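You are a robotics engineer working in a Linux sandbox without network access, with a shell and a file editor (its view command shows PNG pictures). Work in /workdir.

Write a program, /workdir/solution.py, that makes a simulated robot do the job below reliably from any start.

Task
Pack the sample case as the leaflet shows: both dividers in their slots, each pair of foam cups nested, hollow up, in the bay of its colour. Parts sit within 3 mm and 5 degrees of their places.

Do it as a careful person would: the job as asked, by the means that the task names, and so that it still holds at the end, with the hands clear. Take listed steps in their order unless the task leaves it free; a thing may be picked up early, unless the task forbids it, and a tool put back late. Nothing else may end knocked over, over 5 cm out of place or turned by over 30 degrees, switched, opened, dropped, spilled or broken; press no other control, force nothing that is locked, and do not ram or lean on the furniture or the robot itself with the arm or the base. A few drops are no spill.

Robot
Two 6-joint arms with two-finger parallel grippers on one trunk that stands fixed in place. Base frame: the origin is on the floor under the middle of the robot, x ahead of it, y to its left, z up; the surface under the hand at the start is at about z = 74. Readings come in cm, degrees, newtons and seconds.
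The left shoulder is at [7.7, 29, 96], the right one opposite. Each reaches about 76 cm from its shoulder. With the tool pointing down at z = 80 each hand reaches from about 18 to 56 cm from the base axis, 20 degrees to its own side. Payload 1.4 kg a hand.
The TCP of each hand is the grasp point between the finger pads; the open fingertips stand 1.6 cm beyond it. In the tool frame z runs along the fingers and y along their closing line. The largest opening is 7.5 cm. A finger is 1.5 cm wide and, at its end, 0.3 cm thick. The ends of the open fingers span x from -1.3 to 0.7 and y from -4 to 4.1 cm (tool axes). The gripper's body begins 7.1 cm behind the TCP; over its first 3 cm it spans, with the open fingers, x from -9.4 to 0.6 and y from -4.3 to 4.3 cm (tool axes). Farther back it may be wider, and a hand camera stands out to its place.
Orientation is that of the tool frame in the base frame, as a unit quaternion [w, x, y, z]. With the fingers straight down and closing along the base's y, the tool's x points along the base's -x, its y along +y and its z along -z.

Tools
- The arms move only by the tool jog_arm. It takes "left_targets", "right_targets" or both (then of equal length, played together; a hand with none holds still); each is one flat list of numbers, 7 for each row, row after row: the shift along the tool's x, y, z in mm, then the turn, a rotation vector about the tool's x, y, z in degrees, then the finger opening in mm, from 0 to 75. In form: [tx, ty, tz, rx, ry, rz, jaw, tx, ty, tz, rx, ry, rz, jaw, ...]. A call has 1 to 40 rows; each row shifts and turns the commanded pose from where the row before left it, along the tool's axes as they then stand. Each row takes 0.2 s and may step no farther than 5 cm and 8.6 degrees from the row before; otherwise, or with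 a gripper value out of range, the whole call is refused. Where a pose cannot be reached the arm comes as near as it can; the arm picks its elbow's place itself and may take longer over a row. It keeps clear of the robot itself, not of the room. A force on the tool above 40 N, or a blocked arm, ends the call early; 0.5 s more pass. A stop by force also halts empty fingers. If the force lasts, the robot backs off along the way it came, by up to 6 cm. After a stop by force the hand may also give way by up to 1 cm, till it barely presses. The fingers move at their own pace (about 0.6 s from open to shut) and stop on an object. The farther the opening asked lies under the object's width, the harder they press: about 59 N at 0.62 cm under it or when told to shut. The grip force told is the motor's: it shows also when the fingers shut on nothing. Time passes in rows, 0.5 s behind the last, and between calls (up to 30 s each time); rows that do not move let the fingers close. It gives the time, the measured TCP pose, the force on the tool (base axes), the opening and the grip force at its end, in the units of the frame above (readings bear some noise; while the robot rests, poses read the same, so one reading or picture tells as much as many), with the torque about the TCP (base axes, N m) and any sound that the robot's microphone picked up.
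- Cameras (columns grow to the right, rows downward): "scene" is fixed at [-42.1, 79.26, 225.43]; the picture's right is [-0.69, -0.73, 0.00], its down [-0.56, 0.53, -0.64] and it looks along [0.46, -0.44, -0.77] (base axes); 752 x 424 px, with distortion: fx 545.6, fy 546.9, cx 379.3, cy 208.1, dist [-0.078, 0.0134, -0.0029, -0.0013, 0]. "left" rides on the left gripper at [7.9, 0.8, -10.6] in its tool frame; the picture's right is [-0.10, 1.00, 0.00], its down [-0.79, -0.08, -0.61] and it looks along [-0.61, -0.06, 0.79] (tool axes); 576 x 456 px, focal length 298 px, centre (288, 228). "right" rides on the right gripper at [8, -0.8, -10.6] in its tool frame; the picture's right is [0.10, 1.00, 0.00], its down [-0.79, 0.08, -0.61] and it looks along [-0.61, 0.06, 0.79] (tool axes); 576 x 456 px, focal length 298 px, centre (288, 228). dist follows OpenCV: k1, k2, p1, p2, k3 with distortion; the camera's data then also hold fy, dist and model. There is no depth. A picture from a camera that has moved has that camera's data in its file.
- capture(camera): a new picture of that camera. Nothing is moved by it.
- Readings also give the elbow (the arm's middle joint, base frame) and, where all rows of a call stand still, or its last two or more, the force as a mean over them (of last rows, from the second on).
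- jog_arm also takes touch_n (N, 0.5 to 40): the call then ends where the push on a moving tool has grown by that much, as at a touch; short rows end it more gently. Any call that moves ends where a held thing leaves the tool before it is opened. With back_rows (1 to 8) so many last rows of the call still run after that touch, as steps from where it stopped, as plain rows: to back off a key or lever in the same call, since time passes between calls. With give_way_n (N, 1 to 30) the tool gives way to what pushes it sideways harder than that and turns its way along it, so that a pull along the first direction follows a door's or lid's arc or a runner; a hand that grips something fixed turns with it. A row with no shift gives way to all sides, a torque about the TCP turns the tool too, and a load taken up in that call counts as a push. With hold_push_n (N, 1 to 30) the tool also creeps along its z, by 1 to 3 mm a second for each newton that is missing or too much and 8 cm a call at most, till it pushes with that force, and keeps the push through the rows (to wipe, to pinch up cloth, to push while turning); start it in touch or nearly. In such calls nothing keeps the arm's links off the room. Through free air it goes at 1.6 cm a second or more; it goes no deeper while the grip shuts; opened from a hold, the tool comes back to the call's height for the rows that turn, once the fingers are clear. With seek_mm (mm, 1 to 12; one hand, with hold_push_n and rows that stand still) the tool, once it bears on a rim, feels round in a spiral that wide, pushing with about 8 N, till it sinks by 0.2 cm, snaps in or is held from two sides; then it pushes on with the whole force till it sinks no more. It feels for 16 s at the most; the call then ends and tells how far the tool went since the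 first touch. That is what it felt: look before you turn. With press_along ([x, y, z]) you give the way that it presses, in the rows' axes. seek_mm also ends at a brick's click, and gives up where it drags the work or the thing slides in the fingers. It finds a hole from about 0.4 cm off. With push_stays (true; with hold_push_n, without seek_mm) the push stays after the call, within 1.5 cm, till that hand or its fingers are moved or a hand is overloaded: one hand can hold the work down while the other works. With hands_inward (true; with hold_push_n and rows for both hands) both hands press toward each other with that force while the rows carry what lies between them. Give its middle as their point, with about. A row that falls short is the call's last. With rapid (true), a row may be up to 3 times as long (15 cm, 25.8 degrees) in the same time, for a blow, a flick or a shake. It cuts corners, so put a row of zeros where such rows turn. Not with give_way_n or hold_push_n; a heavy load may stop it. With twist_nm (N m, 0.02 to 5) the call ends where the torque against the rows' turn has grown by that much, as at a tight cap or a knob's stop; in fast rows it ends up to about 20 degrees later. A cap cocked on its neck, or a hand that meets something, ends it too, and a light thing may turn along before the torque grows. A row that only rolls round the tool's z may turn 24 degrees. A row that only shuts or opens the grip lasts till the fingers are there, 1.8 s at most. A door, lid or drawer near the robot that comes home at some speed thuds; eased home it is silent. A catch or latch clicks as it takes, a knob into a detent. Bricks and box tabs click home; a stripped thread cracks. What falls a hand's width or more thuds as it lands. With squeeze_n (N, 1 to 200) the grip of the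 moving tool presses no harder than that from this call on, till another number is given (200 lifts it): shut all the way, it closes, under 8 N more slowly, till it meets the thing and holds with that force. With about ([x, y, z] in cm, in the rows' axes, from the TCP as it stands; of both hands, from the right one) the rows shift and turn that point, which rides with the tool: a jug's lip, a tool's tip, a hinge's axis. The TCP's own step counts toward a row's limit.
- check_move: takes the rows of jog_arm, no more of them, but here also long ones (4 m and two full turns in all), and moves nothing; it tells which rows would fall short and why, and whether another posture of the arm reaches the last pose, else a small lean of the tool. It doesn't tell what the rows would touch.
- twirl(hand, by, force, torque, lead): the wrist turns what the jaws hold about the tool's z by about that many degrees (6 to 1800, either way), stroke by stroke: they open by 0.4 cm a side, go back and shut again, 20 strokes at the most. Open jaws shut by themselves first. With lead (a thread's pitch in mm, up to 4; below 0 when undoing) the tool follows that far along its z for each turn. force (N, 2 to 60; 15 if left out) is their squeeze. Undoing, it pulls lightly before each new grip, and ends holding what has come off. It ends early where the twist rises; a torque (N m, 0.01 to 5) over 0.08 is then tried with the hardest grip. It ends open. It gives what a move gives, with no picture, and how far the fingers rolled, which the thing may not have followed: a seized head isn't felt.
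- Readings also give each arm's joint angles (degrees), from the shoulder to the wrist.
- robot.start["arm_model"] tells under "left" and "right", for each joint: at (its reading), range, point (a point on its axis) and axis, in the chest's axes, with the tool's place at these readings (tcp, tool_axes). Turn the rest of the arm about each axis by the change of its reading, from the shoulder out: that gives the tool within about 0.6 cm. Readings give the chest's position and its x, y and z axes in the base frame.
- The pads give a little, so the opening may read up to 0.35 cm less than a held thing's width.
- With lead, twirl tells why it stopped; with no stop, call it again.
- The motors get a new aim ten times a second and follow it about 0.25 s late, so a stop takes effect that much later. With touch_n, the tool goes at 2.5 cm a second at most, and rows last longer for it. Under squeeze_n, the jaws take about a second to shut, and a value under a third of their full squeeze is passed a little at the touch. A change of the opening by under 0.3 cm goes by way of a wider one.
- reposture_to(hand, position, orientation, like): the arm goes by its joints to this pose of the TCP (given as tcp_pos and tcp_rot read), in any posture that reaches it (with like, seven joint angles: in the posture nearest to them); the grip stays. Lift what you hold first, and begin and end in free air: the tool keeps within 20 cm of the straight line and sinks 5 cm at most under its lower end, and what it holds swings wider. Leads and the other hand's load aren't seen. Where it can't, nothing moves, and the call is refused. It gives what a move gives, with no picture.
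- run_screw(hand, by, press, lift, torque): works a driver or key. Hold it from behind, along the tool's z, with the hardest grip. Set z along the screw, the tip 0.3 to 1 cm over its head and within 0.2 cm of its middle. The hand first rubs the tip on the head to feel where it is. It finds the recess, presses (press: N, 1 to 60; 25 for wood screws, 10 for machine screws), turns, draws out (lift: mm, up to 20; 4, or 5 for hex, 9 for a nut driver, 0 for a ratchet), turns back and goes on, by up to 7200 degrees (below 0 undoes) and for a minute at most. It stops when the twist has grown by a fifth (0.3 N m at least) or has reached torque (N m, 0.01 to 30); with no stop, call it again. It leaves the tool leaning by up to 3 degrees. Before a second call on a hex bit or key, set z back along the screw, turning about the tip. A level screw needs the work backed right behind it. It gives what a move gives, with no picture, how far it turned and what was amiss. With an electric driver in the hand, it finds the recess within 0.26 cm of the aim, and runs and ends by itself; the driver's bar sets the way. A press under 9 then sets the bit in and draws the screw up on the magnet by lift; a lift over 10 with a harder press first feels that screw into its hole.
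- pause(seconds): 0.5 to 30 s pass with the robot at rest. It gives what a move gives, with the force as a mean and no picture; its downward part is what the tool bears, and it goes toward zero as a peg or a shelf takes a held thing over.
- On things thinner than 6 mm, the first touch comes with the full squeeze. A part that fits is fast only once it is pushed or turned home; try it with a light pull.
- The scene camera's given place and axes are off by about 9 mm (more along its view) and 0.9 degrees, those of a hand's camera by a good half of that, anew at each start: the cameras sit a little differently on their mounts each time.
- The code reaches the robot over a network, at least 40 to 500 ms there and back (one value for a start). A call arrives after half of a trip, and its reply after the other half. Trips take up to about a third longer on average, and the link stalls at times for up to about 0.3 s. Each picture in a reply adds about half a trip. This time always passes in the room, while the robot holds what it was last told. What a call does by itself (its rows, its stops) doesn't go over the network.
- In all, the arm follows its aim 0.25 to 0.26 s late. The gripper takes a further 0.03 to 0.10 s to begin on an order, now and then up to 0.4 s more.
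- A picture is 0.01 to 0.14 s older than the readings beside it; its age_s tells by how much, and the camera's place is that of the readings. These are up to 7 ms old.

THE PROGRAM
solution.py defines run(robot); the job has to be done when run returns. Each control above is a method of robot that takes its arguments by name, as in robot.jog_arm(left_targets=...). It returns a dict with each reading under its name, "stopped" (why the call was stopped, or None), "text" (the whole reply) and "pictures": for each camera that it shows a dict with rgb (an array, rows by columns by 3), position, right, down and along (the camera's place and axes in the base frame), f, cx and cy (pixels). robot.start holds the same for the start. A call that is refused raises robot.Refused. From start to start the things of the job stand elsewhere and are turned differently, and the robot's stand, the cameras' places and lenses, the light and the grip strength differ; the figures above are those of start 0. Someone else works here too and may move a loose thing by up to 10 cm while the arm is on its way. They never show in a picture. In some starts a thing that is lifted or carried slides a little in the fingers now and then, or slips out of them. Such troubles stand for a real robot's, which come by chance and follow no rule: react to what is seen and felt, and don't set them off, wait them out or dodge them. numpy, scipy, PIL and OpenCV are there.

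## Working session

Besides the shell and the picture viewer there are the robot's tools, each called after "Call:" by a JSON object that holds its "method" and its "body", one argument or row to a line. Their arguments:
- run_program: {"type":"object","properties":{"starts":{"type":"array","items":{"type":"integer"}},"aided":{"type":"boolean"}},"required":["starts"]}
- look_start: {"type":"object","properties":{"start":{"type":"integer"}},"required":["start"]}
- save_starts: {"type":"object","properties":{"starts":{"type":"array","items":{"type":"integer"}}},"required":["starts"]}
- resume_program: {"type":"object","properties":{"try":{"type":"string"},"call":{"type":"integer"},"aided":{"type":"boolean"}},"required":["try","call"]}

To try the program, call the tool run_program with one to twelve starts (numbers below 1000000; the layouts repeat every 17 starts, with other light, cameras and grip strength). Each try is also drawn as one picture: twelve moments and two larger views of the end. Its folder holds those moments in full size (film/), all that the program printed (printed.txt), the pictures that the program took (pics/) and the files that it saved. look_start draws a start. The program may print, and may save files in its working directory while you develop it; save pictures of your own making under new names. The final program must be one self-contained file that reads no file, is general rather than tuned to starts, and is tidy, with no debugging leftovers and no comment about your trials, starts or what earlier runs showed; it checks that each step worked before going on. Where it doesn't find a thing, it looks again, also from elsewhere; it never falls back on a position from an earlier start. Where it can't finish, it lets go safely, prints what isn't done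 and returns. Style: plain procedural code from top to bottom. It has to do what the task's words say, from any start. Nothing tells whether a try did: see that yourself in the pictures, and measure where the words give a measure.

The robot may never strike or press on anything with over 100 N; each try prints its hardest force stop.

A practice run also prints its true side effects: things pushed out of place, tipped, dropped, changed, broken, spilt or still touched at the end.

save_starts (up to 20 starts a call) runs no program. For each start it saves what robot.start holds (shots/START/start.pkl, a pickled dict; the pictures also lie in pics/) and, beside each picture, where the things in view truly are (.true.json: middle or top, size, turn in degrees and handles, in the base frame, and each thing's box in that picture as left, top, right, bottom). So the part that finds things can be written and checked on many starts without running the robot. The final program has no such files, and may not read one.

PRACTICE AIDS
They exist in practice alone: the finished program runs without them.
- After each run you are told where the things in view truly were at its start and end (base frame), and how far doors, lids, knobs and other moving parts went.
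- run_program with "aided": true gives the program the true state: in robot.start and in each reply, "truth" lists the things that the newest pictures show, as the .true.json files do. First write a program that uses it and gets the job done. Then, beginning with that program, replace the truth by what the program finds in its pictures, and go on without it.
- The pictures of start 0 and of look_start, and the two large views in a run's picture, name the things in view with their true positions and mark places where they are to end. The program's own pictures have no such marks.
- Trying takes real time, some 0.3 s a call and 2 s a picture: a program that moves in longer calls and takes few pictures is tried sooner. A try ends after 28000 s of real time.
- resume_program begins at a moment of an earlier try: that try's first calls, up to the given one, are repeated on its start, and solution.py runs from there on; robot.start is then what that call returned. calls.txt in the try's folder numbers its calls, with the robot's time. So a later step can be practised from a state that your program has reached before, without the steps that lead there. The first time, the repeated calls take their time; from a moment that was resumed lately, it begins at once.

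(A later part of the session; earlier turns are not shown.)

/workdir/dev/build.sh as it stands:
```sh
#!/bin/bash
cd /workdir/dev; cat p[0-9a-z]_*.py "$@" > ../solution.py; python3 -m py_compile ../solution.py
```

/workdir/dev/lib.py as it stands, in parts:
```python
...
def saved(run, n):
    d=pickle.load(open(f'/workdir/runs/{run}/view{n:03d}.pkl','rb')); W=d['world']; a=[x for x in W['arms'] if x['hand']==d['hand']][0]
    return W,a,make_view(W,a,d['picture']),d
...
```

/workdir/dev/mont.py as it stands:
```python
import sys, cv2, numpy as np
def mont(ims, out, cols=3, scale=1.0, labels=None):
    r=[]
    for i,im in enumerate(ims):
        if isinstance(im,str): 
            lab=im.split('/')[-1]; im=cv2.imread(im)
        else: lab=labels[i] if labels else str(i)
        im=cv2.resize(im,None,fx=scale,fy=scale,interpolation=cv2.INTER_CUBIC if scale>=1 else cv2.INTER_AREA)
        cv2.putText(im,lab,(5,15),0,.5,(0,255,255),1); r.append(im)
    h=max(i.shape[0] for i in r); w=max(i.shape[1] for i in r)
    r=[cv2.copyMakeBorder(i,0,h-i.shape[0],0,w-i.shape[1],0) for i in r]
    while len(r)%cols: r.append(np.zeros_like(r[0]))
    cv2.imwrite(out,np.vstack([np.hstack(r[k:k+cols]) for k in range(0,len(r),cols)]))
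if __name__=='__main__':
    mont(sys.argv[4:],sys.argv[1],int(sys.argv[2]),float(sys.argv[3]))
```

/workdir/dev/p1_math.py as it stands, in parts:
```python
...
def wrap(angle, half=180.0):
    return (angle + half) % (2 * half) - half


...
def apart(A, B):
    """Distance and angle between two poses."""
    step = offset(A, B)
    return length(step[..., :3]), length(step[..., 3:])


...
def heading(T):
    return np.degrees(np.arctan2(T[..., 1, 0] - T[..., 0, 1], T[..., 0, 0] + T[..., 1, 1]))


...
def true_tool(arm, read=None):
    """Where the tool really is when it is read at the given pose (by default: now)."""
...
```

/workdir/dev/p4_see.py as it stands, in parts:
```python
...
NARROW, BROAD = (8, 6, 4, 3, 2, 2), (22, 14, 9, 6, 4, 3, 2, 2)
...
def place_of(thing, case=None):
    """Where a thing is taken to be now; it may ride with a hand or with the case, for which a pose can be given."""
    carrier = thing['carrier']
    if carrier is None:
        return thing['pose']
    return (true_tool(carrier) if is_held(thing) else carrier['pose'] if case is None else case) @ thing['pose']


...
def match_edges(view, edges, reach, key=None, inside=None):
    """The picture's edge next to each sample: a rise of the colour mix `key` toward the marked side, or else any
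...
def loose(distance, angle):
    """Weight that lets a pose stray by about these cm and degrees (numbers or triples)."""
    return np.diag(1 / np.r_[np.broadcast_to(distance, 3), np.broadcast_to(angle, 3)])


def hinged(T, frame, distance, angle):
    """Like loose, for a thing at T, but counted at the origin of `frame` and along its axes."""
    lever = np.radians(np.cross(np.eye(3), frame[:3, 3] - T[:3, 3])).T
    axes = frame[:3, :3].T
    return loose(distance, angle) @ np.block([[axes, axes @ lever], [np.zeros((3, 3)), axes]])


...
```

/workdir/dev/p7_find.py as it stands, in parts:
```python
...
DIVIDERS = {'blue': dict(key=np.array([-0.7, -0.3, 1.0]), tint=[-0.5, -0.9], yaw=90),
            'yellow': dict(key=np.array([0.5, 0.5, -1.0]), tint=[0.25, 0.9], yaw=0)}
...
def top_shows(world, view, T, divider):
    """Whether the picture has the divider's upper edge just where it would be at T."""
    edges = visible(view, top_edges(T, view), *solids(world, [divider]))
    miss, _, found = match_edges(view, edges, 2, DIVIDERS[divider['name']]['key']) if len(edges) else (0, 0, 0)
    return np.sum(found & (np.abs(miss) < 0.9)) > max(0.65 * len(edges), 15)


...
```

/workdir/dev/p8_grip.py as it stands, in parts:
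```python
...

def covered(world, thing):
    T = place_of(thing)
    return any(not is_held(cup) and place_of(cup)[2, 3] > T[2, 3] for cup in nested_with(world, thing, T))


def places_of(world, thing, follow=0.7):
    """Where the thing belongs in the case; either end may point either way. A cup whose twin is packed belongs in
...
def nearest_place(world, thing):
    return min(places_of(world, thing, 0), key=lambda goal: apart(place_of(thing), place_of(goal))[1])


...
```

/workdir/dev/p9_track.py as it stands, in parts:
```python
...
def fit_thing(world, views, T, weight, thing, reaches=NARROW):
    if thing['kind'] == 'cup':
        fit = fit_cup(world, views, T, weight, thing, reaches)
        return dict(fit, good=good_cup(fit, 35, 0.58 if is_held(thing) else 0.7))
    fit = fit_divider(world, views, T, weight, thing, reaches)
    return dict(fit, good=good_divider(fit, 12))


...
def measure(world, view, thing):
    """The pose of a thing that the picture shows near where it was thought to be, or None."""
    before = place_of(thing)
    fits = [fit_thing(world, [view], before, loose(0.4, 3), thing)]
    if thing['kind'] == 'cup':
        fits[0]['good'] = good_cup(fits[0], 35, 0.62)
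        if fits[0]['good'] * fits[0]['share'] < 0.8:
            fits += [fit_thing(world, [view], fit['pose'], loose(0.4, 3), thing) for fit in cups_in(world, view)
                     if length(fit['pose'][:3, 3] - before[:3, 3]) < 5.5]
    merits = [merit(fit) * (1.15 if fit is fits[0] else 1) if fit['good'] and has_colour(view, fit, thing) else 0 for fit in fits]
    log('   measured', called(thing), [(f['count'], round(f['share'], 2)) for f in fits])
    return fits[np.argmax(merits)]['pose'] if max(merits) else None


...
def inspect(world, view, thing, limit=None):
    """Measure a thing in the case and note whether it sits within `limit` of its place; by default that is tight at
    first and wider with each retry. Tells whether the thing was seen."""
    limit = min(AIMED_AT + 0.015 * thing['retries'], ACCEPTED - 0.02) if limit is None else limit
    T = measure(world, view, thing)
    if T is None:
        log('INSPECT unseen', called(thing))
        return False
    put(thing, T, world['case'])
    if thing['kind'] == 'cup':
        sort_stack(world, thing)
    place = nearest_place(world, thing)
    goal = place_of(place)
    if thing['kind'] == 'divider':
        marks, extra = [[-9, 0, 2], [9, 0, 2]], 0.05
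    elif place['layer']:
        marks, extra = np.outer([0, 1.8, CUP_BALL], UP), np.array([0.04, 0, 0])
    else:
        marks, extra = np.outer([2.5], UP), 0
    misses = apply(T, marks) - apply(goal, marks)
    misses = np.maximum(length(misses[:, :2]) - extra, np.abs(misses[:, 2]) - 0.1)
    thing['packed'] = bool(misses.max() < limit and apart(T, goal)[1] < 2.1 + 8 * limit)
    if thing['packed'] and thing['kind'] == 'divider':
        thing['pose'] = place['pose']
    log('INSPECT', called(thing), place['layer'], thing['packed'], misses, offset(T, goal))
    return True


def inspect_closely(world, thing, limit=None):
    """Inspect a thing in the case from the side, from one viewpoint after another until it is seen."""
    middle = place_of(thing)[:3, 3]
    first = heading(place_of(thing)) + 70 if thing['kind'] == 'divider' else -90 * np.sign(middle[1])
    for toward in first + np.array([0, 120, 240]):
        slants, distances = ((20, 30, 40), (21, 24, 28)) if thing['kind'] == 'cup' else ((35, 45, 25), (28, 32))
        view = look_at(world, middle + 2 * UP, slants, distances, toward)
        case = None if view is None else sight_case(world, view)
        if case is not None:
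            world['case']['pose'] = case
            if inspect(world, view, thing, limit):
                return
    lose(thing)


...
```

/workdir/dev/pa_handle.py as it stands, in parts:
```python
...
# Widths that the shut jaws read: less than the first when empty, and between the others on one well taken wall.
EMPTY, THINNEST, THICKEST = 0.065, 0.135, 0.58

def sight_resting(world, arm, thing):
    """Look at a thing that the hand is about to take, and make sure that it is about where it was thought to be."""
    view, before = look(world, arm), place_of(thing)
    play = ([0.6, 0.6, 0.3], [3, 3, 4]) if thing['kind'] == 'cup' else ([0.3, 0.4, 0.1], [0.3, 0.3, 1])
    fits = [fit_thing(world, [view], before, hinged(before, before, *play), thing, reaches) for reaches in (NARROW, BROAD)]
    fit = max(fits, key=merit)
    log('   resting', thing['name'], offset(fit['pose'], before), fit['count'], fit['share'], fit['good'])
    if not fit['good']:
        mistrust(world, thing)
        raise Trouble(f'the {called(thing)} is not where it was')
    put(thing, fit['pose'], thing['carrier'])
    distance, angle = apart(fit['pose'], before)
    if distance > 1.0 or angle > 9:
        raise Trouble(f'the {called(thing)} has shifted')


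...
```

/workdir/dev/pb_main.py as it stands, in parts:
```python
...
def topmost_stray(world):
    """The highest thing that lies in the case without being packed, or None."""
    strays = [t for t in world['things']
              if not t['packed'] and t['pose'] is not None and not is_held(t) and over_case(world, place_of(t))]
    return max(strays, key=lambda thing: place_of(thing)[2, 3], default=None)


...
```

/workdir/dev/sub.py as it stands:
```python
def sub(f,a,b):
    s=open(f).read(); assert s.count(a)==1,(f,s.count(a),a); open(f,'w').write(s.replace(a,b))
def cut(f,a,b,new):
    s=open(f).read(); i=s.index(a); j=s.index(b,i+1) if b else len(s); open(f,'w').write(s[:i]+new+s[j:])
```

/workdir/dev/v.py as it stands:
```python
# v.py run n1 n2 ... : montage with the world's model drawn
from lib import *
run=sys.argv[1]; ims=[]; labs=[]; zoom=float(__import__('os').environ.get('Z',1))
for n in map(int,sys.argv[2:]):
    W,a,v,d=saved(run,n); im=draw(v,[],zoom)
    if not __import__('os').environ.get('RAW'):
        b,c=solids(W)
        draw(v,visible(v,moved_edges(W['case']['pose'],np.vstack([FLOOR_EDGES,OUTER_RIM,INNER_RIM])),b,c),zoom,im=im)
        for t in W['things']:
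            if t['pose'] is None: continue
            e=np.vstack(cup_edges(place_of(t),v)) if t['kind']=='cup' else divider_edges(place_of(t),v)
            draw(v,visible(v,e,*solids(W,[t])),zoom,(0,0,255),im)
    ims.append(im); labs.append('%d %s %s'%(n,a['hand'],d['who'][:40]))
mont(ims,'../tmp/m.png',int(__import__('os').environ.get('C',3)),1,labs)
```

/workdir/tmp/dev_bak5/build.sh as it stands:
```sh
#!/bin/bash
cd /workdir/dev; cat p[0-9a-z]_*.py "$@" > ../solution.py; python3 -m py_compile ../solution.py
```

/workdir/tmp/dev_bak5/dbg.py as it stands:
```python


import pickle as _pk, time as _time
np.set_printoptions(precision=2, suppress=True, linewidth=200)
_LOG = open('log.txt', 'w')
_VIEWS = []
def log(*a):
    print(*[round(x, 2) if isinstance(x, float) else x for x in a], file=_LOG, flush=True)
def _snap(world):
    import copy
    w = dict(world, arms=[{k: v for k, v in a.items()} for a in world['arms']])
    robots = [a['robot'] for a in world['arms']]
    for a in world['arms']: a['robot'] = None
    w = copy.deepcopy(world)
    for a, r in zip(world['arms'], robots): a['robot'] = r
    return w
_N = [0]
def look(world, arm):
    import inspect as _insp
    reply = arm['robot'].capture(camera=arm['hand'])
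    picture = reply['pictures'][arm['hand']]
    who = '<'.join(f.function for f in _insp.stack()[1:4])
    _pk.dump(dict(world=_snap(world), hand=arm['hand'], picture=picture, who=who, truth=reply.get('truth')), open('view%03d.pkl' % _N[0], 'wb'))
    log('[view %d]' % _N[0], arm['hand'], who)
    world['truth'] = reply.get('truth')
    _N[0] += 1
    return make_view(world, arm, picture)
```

```bash
cd /workdir/dev && cat > /tmp/ed.py <<'E'
from sub import *
sub('p7_find.py','''    miss, _, found = match_edges(view, edges, 2, DIVIDERS[divider['name']]['key']) if len(edges) else (0, 0, 0)
    return np.sum(found & (np.abs(miss) < 0.9)) > max(0.65 * len(edges), 15)
''','''    if len(edges) < 20:
        return False
    miss, _, found = match_edges(view, edges, 2, DIVIDERS[divider['name']]['key'])
    return np.mean(found & (np.abs(miss) < 1.25)) > 0.7
''')
sub('p9_track.py','''    before = place_of(thing)
    fits = [fit_thing(world, [view], before, loose(0.4, 3), thing)]
    if thing['kind'] == 'cup':
''','''    before = place_of(thing)
    if thing['kind'] == 'divider' and top_shows(world, view, place_of(nearest_place(world, thing)), thing):
        return place_of(nearest_place(world, thing))
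    fits = [fit_thing(world, [view], before, loose(0.4, 3), thing)]
    if thing['kind'] == 'cup':
''')
sub('p9_track.py','''    thing['packed'] = bool(misses.max() < limit and apart(T, goal)[1] < 2.1 + 8 * limit)
''','''    thing['packed'] = bool(misses.max() < limit and (thing['kind'] == 'divider' or apart(T, goal)[1] < 2.1 + 8 * limit))
''')
sub('p9_track.py','''    first = heading(place_of(thing)) + 70 if''','''    first = wrap(heading(place_of(thing)) + 70, 90) if''')
sub('p8_grip.py','''def covered(world, thing):
    T = place_of(thing)
''','''def covered(world, thing):
    """Whether the second divider lies across this one, or another cup in it."""
    T = place_of(thing)
    if thing['kind'] == 'divider':
        return any(t['carrier'] is world['case'] for t in world['things'][1:2] if t is not thing)
''')
sub('pb_main.py','''    return max(strays, key=lambda thing: place_of(thing)[2, 3], default=None)''','''    return max(strays, key=lambda thing: (not covered(world, thing), place_of(thing)[2, 3]), default=None)''')
sub('pa_handle.py','''    play = ([0.6, 0.6, 0.3], [3, 3, 4]) if thing['kind'] == 'cup' else ([0.3, 0.4, 0.1], [0.3, 0.3, 1])
    fits = [fit_thing(world, [view], before, hinged(before, before, *play), thing, reaches) for reaches in (NARROW, BROAD)]
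    fit = max(fits, key=merit)
''','''    plays = [([0.6, 0.6, 0.3], [3, 3, 4])] if thing['kind'] == 'cup' else [([0.3, 0.4, 0.1], [lean, 0.3, 1]) for lean in (0.3, 4)]
    for play in plays:
        fit = max((fit_thing(world, [view], before, hinged(before, before, *play), thing, reaches) for reaches in (NARROW, BROAD)), key=merit)
        if fit['good']:
            break
''')
sub('pa_handle.py','0.065, 0.135, 0.58','0.065, 0.105, 0.58')
E
PYTHONPATH=. python3 /tmp/ed.py; grep -h "at grip\|eased" ../runs/02[01]_*/log.txt | awk '{print $NF}' | sort -n | uniq -c | head -40; grep -n "at grip" ../runs/021_start41/log.txt
```

```text
      2 0.0
      1 0.1
      2 0.11
      1 0.12
      1 0.14
      5 0.15
      3 0.16
     13 0.17
     25 0.18
     39 0.19
     35 0.2
     36 0.21
     29 0.22
     16 0.23
     23 0.24
     25 0.25
     31 0.26
     38 0.27
     30 0.28
     24 0.29
      8 0.3
      5 0.31
      6 0.32
      3 0.33
      2 0.34
      1 0.35
      3 0.36
      1 0.41
      1 0.46
      1 0.47
      2 0.48
      1 0.49
      1 0.6
      1 0.67
72:   at grip [-0.02 -0.    0.06 -0.12 -0.12 -0.09] 0.24
145:   at grip [-0.07  0.03  0.02 -0.14  0.19 -0.05] 0.25
208:   at grip [-0.04  0.06 -0.12 -0.1   0.2  -0.62] 0.23
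237:   at grip [ 0.02  0.11 -0.01  0.14 -0.05  0.24] 0.18
266:   at grip [ 0.01  0.09 -0.04  0.04  0.24  0.04] 0.22
295:   at grip [-0.04 -0.01 -0.03 -0.07  0.2   0.04] 0.19
328:   at grip [-0.03 -0.05  0.01 -0.08 -0.06 -0.37] 0.22
365:   at grip [-0.08  0.07 -0.02  0.36  0.15 -0.28] 0.0
420:   at grip [ 0.05 -0.03 -0.06  0.07 -0.15  0.06] 0.2
453:   at grip [-0.   -0.03 -0.06 -0.01  0.01  0.07] 0.19
482:   at grip [-0.02 -0.01  0.    0.09  0.05 -0.21] 0.2
```

```bash
cd /workdir/dev && cat > /tmp/ed.py <<'E'
from sub import *
sub('p9_track.py','''    if thing['packed'] and thing['kind'] == 'divider':
        thing['pose'] = place['pose']
''','''    for divider in world['things'][:2] if thing['packed'] and thing['kind'] == 'divider' else ():
        if divider is thing or divider['carrier'] is world['case'] and covered(world, divider):
            divider.update(pose=nearest_place(world, divider)['pose'], packed=True)
''')
E
PYTHONPATH=. python3 /tmp/ed.py; sed -n 352,425p ../runs/021_start41/log.txt; Z=1.3 C=2 python3 v.py 021_start41 110 111 112 113
```

```text
   case [ 0.02 -0.02 -0.   -0.   -0.    0.01] 203 0.95 0.93 1
   held black [-0.   -0.04  0.02  0.16  0.09  0.03] 102 0.97 True 1 width 0.22
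   at 0 miss 0.01 [ 0.01  0.    0.   -0.02 -0.03 -0.05] tool [-0.    0.01 -0.01  0.13  0.03  0.03]
   release [ 0.01  0.01 -0.   -0.02 -0.03 -0.05] lift 0.28 gap 0.36 az [-0.74  0.68]
[view 109] left release<set_down<deliver
   case [-0.01 -0.    0.02 -0.05  0.05 -0.01] 176 0.92 0.9 1
   measured black cup [(np.int64(107), np.float64(0.95))]
INSPECT black cup 1 True [0.04 0.07 0.06] [ 0.08  0.03 -0.09  0.19 -0.18 -0.01]
move pink cup left 2.31 2.0
[view 110] left sight_resting<grasp<pick_up
   resting pink [-0.24  0.08  0.08  0.15  0.26  0.18] 151 0.96 True
[view 111] left sight_resting<grasp<pick_up
   resting pink [-0.01  0.01 -0.02 -0.05 -0.07  0.07] 144 0.93 True
   at grip [-0.08  0.07 -0.02  0.36  0.15 -0.28] 0.0
TROUBLE the fingers did not shut on the pink cup as they should
[view 112] left look_at<find_case<review
   case [-0.1  -0.2  -0.05 -0.04 -0.12 -0.3 ] 401 0.98 0.96 1
   measured blue divider [(np.int64(56), np.float64(0.97))]
INSPECT blue divider 0 True [0.   0.01] [ 0.01  0.04 -0.01 -0.12 -0.01 -0.25]
   measured yellow divider [(np.int64(84), np.float64(1.0))]
INSPECT yellow divider 0 True [-0.04 -0.04] [ 0.01  0.   -0.01  0.01 -0.15  0.02]
   measured black cup [(np.int64(121), np.float64(0.95))]
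INSPECT black cup 1 True [0.06 0.1  0.09] [ 0.1   0.02 -0.1  -0.   -0.18 -0.08]
   measured pink cup [(np.int64(139), np.float64(0.88))]
INSPECT pink cup 0 True [0.06] [ 0.03  0.05 -0.07 -0.07  0.14  0.22]
   measured beige cup [(np.int64(127), np.float64(1.0))]
INSPECT beige cup 0 True [0.1] [ 0.08  0.   -0.06  0.07  0.29 -0.2 ]
   measured white cup [(np.int64(108), np.float64(1.0))]
INSPECT white cup 0 True [0.04] [-0.03  0.02  0.01 -0.19 -0.02  1.4 ]
   fallen [46.4  11.39 -0.07] [0.16, 0.15, 0.15, 0.14, 0.14, 0.14] [(105, 0.69, 0.265, 7), (68, 0.47, 0.265, 6), (106, 0.74, 0.265, 6), (132, 0.87, 0.265, 2), (83, 0.55, 0.252, 30), (97, 0.6, 0.247, 23)]
   fallen [46.37 -0.19 -0.08] [0.23, 0.23, 0.21, 0.21, 0.2, 0.2] [(139, 0.88, 0.265, 0), (140, 0.88, 0.265, 0), (140, 0.88, 0.265, 0), (140, 0.88, 0.265, 0), (141, 0.89, 0.265, 0), (72, 0.54, 0.247, 22)]
   fallen [34.82 11.43 -0.08] [0.2, 0.2, 0.2, 0.2, 0.19, 0.19] [(127, 1.0, 0.265, 0), (127, 1.0, 0.265, 0), (127, 1.0, 0.265, 0), (127, 1.0, 0.265, 0), (127, 1.0, 0.265, 0), (127, 1.0, 0.265, 0)]
   fallen [34.79 -0.15 -0.09] [0.16, 0.16, 0.16, 0.15, 0.15, 0.15] [(108, 1.0, 0.176, 0), (108, 1.0, 0.176, 0), (108, 1.0, 0.176, 0), (46, 0.46, 0.135, 37), (108, 1.0, 0.176, 0), (45, 0.41, 0.151, 24)]
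[view 113] left look_at<survey<next_step
   fallen [46.4  11.39 -0.07] [0.13, 0.12, 0.12, 0.11, 0.11, 0.11] [(21, 0.27, 0.0, 55), (38, 0.38, 0.106, 13), (35, 0.83, 0.1, 4), (34, 0.77, 0.1, 5), (42, 0.46, 0.016, 6), (28, 0.9, 0.1, 9)]
   fallen [46.37 -0.19 -0.08] [0.14, 0.14, 0.14, 0.14, 0.13, 0.13] [(35, 0.34, 0.132, 12), (56, 0.4, 0.188, 22), (83, 0.99, 0.24, 0), (60, 0.43, 0.194, 17), (8, 0.31, 0.0, 45), (50, 0.61, 0.182, 17)]
   fallen [34.82 11.43 -0.08] [0.19, 0.18, 0.18, 0.18, 0.17, 0.17] [(47, 0.43, 0.178, 48), (72, 0.55, 0.214, 29), (46, 0.36, 0.141, 25), (56, 0.38, 0.163, 14), (52, 0.5, 0.159, 61), (57, 0.43, 0.141, 20)]
   fallen [34.79 -0.15 -0.09] [0.15, 0.11, 0.1, 0.1, 0.1, 0.09] [(18, 0.37, 0.031, 64), (35, 0.38, 0.077, 26), (28, 0.67, 0.094, 20), (29, 0.76, 0.084, 34), (24, 0.71, 0.081, 49), (29, 0.48, 0.094, 11)]
   noticed beige 0.36 [29.39 25.88 -0.13] 0.01
[view 114] left look_at<survey<next_step
   fallen [46.4  11.39 -0.07] [0.15, 0.14, 0.13, 0.13, 0.13, 0.13] [(68, 0.76, 0.225, 3), (37, 0.32, 0.104, 52), (37, 0.39, 0.128, 61), (25, 0.24, 0.124, 51), (32, 0.33, 0.129, 63), (43, 0.65, 0.24, 5)]
   fallen [46.37 -0.19 -0.08] [0.12, 0.12, 0.11, 0.11, 0.1, 0.1] [(55, 0.58, 0.231, 17), (20, 0.34, 0.0, 22), (41, 0.6, 0.125, 10), (49, 0.86, 0.182, 4), (25, 0.33, 0.129, 20), (36, 0.71, 0.164, 21)]
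   fallen [34.82 11.43 -0.08] [0.15, 0.13, 0.13, 0.13, 0.12, 0.12] [(62, 0.58, 0.254, 12), (48, 0.69, 0.233, 31), (62, 0.57, 0.254, 12), (37, 0.32, 0.151, 12), (46, 0.6, 0.228, 38), (44, 0.75, 0.218, 59)]
   noticed beige 0.09 [29.37 25.84 -0.13] 0.02
   noticed pink 5 [22.04 50.24 -0.2 ] 13.86
move pink cup left 0.0 2.0
[view 115] left sight_resting<grasp<pick_up
   resting pink [ 0.32 -0.86  0.   -9.35 -3.78  1.71] 143 0.91 True
TROUBLE the pink cup has shifted
[view 116] left look_at<find_case<review
   case [ 0.08  0.15  0.01  0.02 -0.16  0.1 ] 369 0.99 0.95 1
   measured blue divider [(np.int64(70), np.float64(0.97))]
INSPECT blue divider 0 True [-0.01 -0.01] [-0.01  0.03  0.01  0.    0.05 -0.17]
   measured yellow divider [(np.int64(79), np.float64(1.0))]
INSPECT yellow divider 0 True [-0.02 -0.02] [ 0.03 -0.   -0.01  0.01 -0.17  0.04]
   measured black cup [(np.int64(116), np.float64(0.96))]
INSPECT black cup 1 True [0.04 0.08 0.07] [ 0.08 -0.02 -0.06 -0.58 -0.19 -0.26]
   measured pink cup [(np.int64(141), np.float64(0.92))]
INSPECT pink cup 0 True [0.07] [ 0.02  0.05 -0.08 -0.3   0.37  0.17]
   measured beige cup [(np.int64(117), np.float64(1.0))]
INSPECT beige cup 0 True [0.08] [ 0.08  0.01 -0.04  0.17  0.08 -0.17]
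   measured white cup [(np.int64(92), np.float64(1.0))]
INSPECT white cup 0 True [0.03] [-0.03  0.01 -0.01 -0.17  0.1   1.42]
move pink cup left 0.57 2.0
[view 117] left sight_resting<grasp<pick_up
   resting pink [-0.07  0.21  0.02  0.45 -0.2  -0.31] 121 0.86 True
[view 118] left sight_resting<grasp<pick_up
   resting pink [ 0.06 -0.08  0.02 -0.05 -0.17 -0.04] 114 0.84 True
   at grip [ 0.05 -0.03 -0.06  0.07 -0.15  0.06] 0.2
[view 119] left pick_up<take<next_step
   held pink [-0.06 -0.05 -0.1  -0.12  0.03  0.96] 115 0.97 True 1 width 0.2
   deliver [inf  0.]
[view 120] left sight_work<set_down<deliver
   case [ 0.06  0.02  0.06 -0.13  0.3   0.04] 163 0.98 0.93 1
```

View /workdir/tmp/m.png

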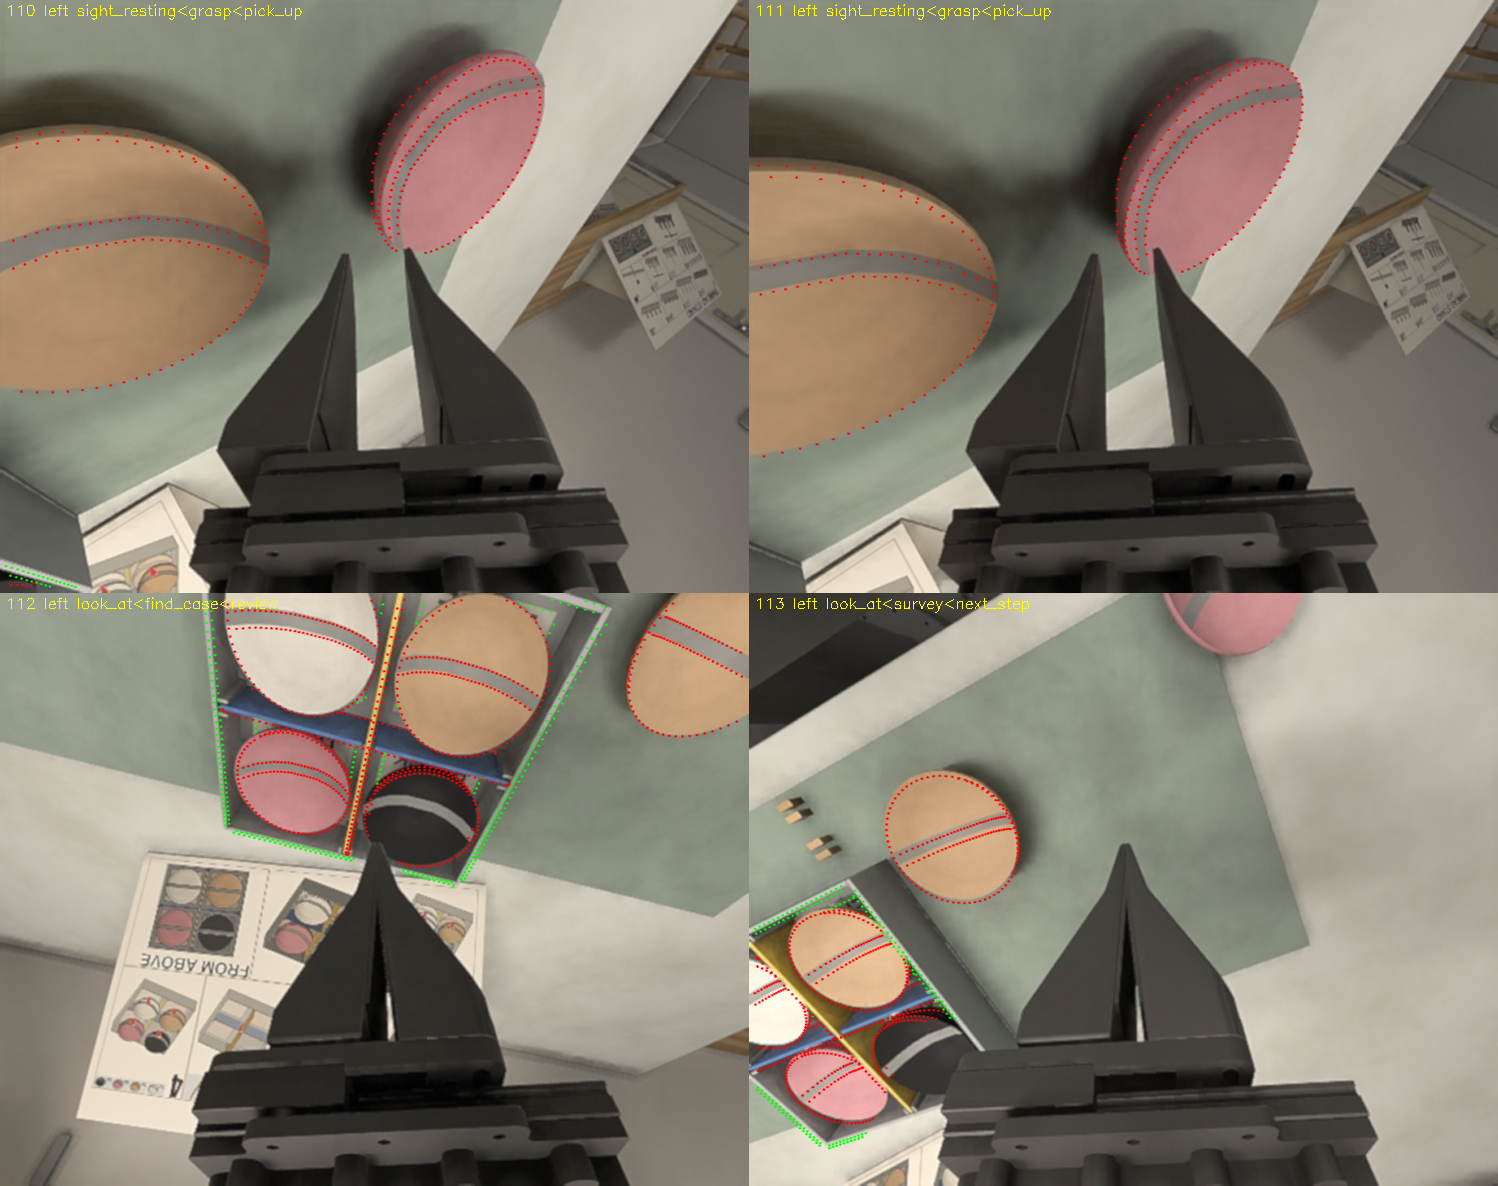

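```bash
cd /workdir/dev && python3 - <<'E'
from lib import *
for n in (110,111,112,113,114,115,116,117):
    W,a,v,d=saved('021_start41',n)
    print(n,[(t['centre'],t['yaw'],t['tilt']) for t in d['truth'] if t['name']=='foam cup' and t['centre'][1]>30], true_tool(a)[:3,3])
E
grep -n "^2[0-9][0-9] \|^ *[0-9]*" ../runs/021_start41/calls.txt | sed -n 1,3p; ls ../runs/021_start41 | grep -v "^view\|^spy"
```

```text
110 [([28.7, 40.7, 76.6], 141.0, 0)] [28.9  32.98  7.9 ]
111 [([28.7, 40.7, 76.6], 141.0, 0)] [29.23 34.45  6.23]
112 [([22.9, 49.8, 76.2], -61.0, 22)] [35.68  7.5  23.48]
113 [([22.9, 49.8, 76.2], -61.0, 22)] [32.5  39.47 19.5 ]
114 [([22.9, 49.8, 76.2], -61.0, 22)] [33.86 45.23 19.51]
115 [([22.9, 49.8, 76.2], -61.0, 22)] [14.97 54.65  8.14]
116 [([22.9, 49.8, 76.2], -61.0, 22)] [40.53  7.12 20.34]
117 [([22.9, 49.8, 76.2], -61.0, 22)] [29.24 49.25  8.34]
1:1 0.3 s check_move
2:2 4.4 s jog_arm
3:3 4.8 s check_move
calls.txt
film
film.png
jogs.pkl
log.txt
pics
printed.txt
solution.py
```

```bash
cd /workdir/dev && ./build.sh dbg.py && python3 -c "
import ast,sys
print('ok')"
```

```text
ok
```

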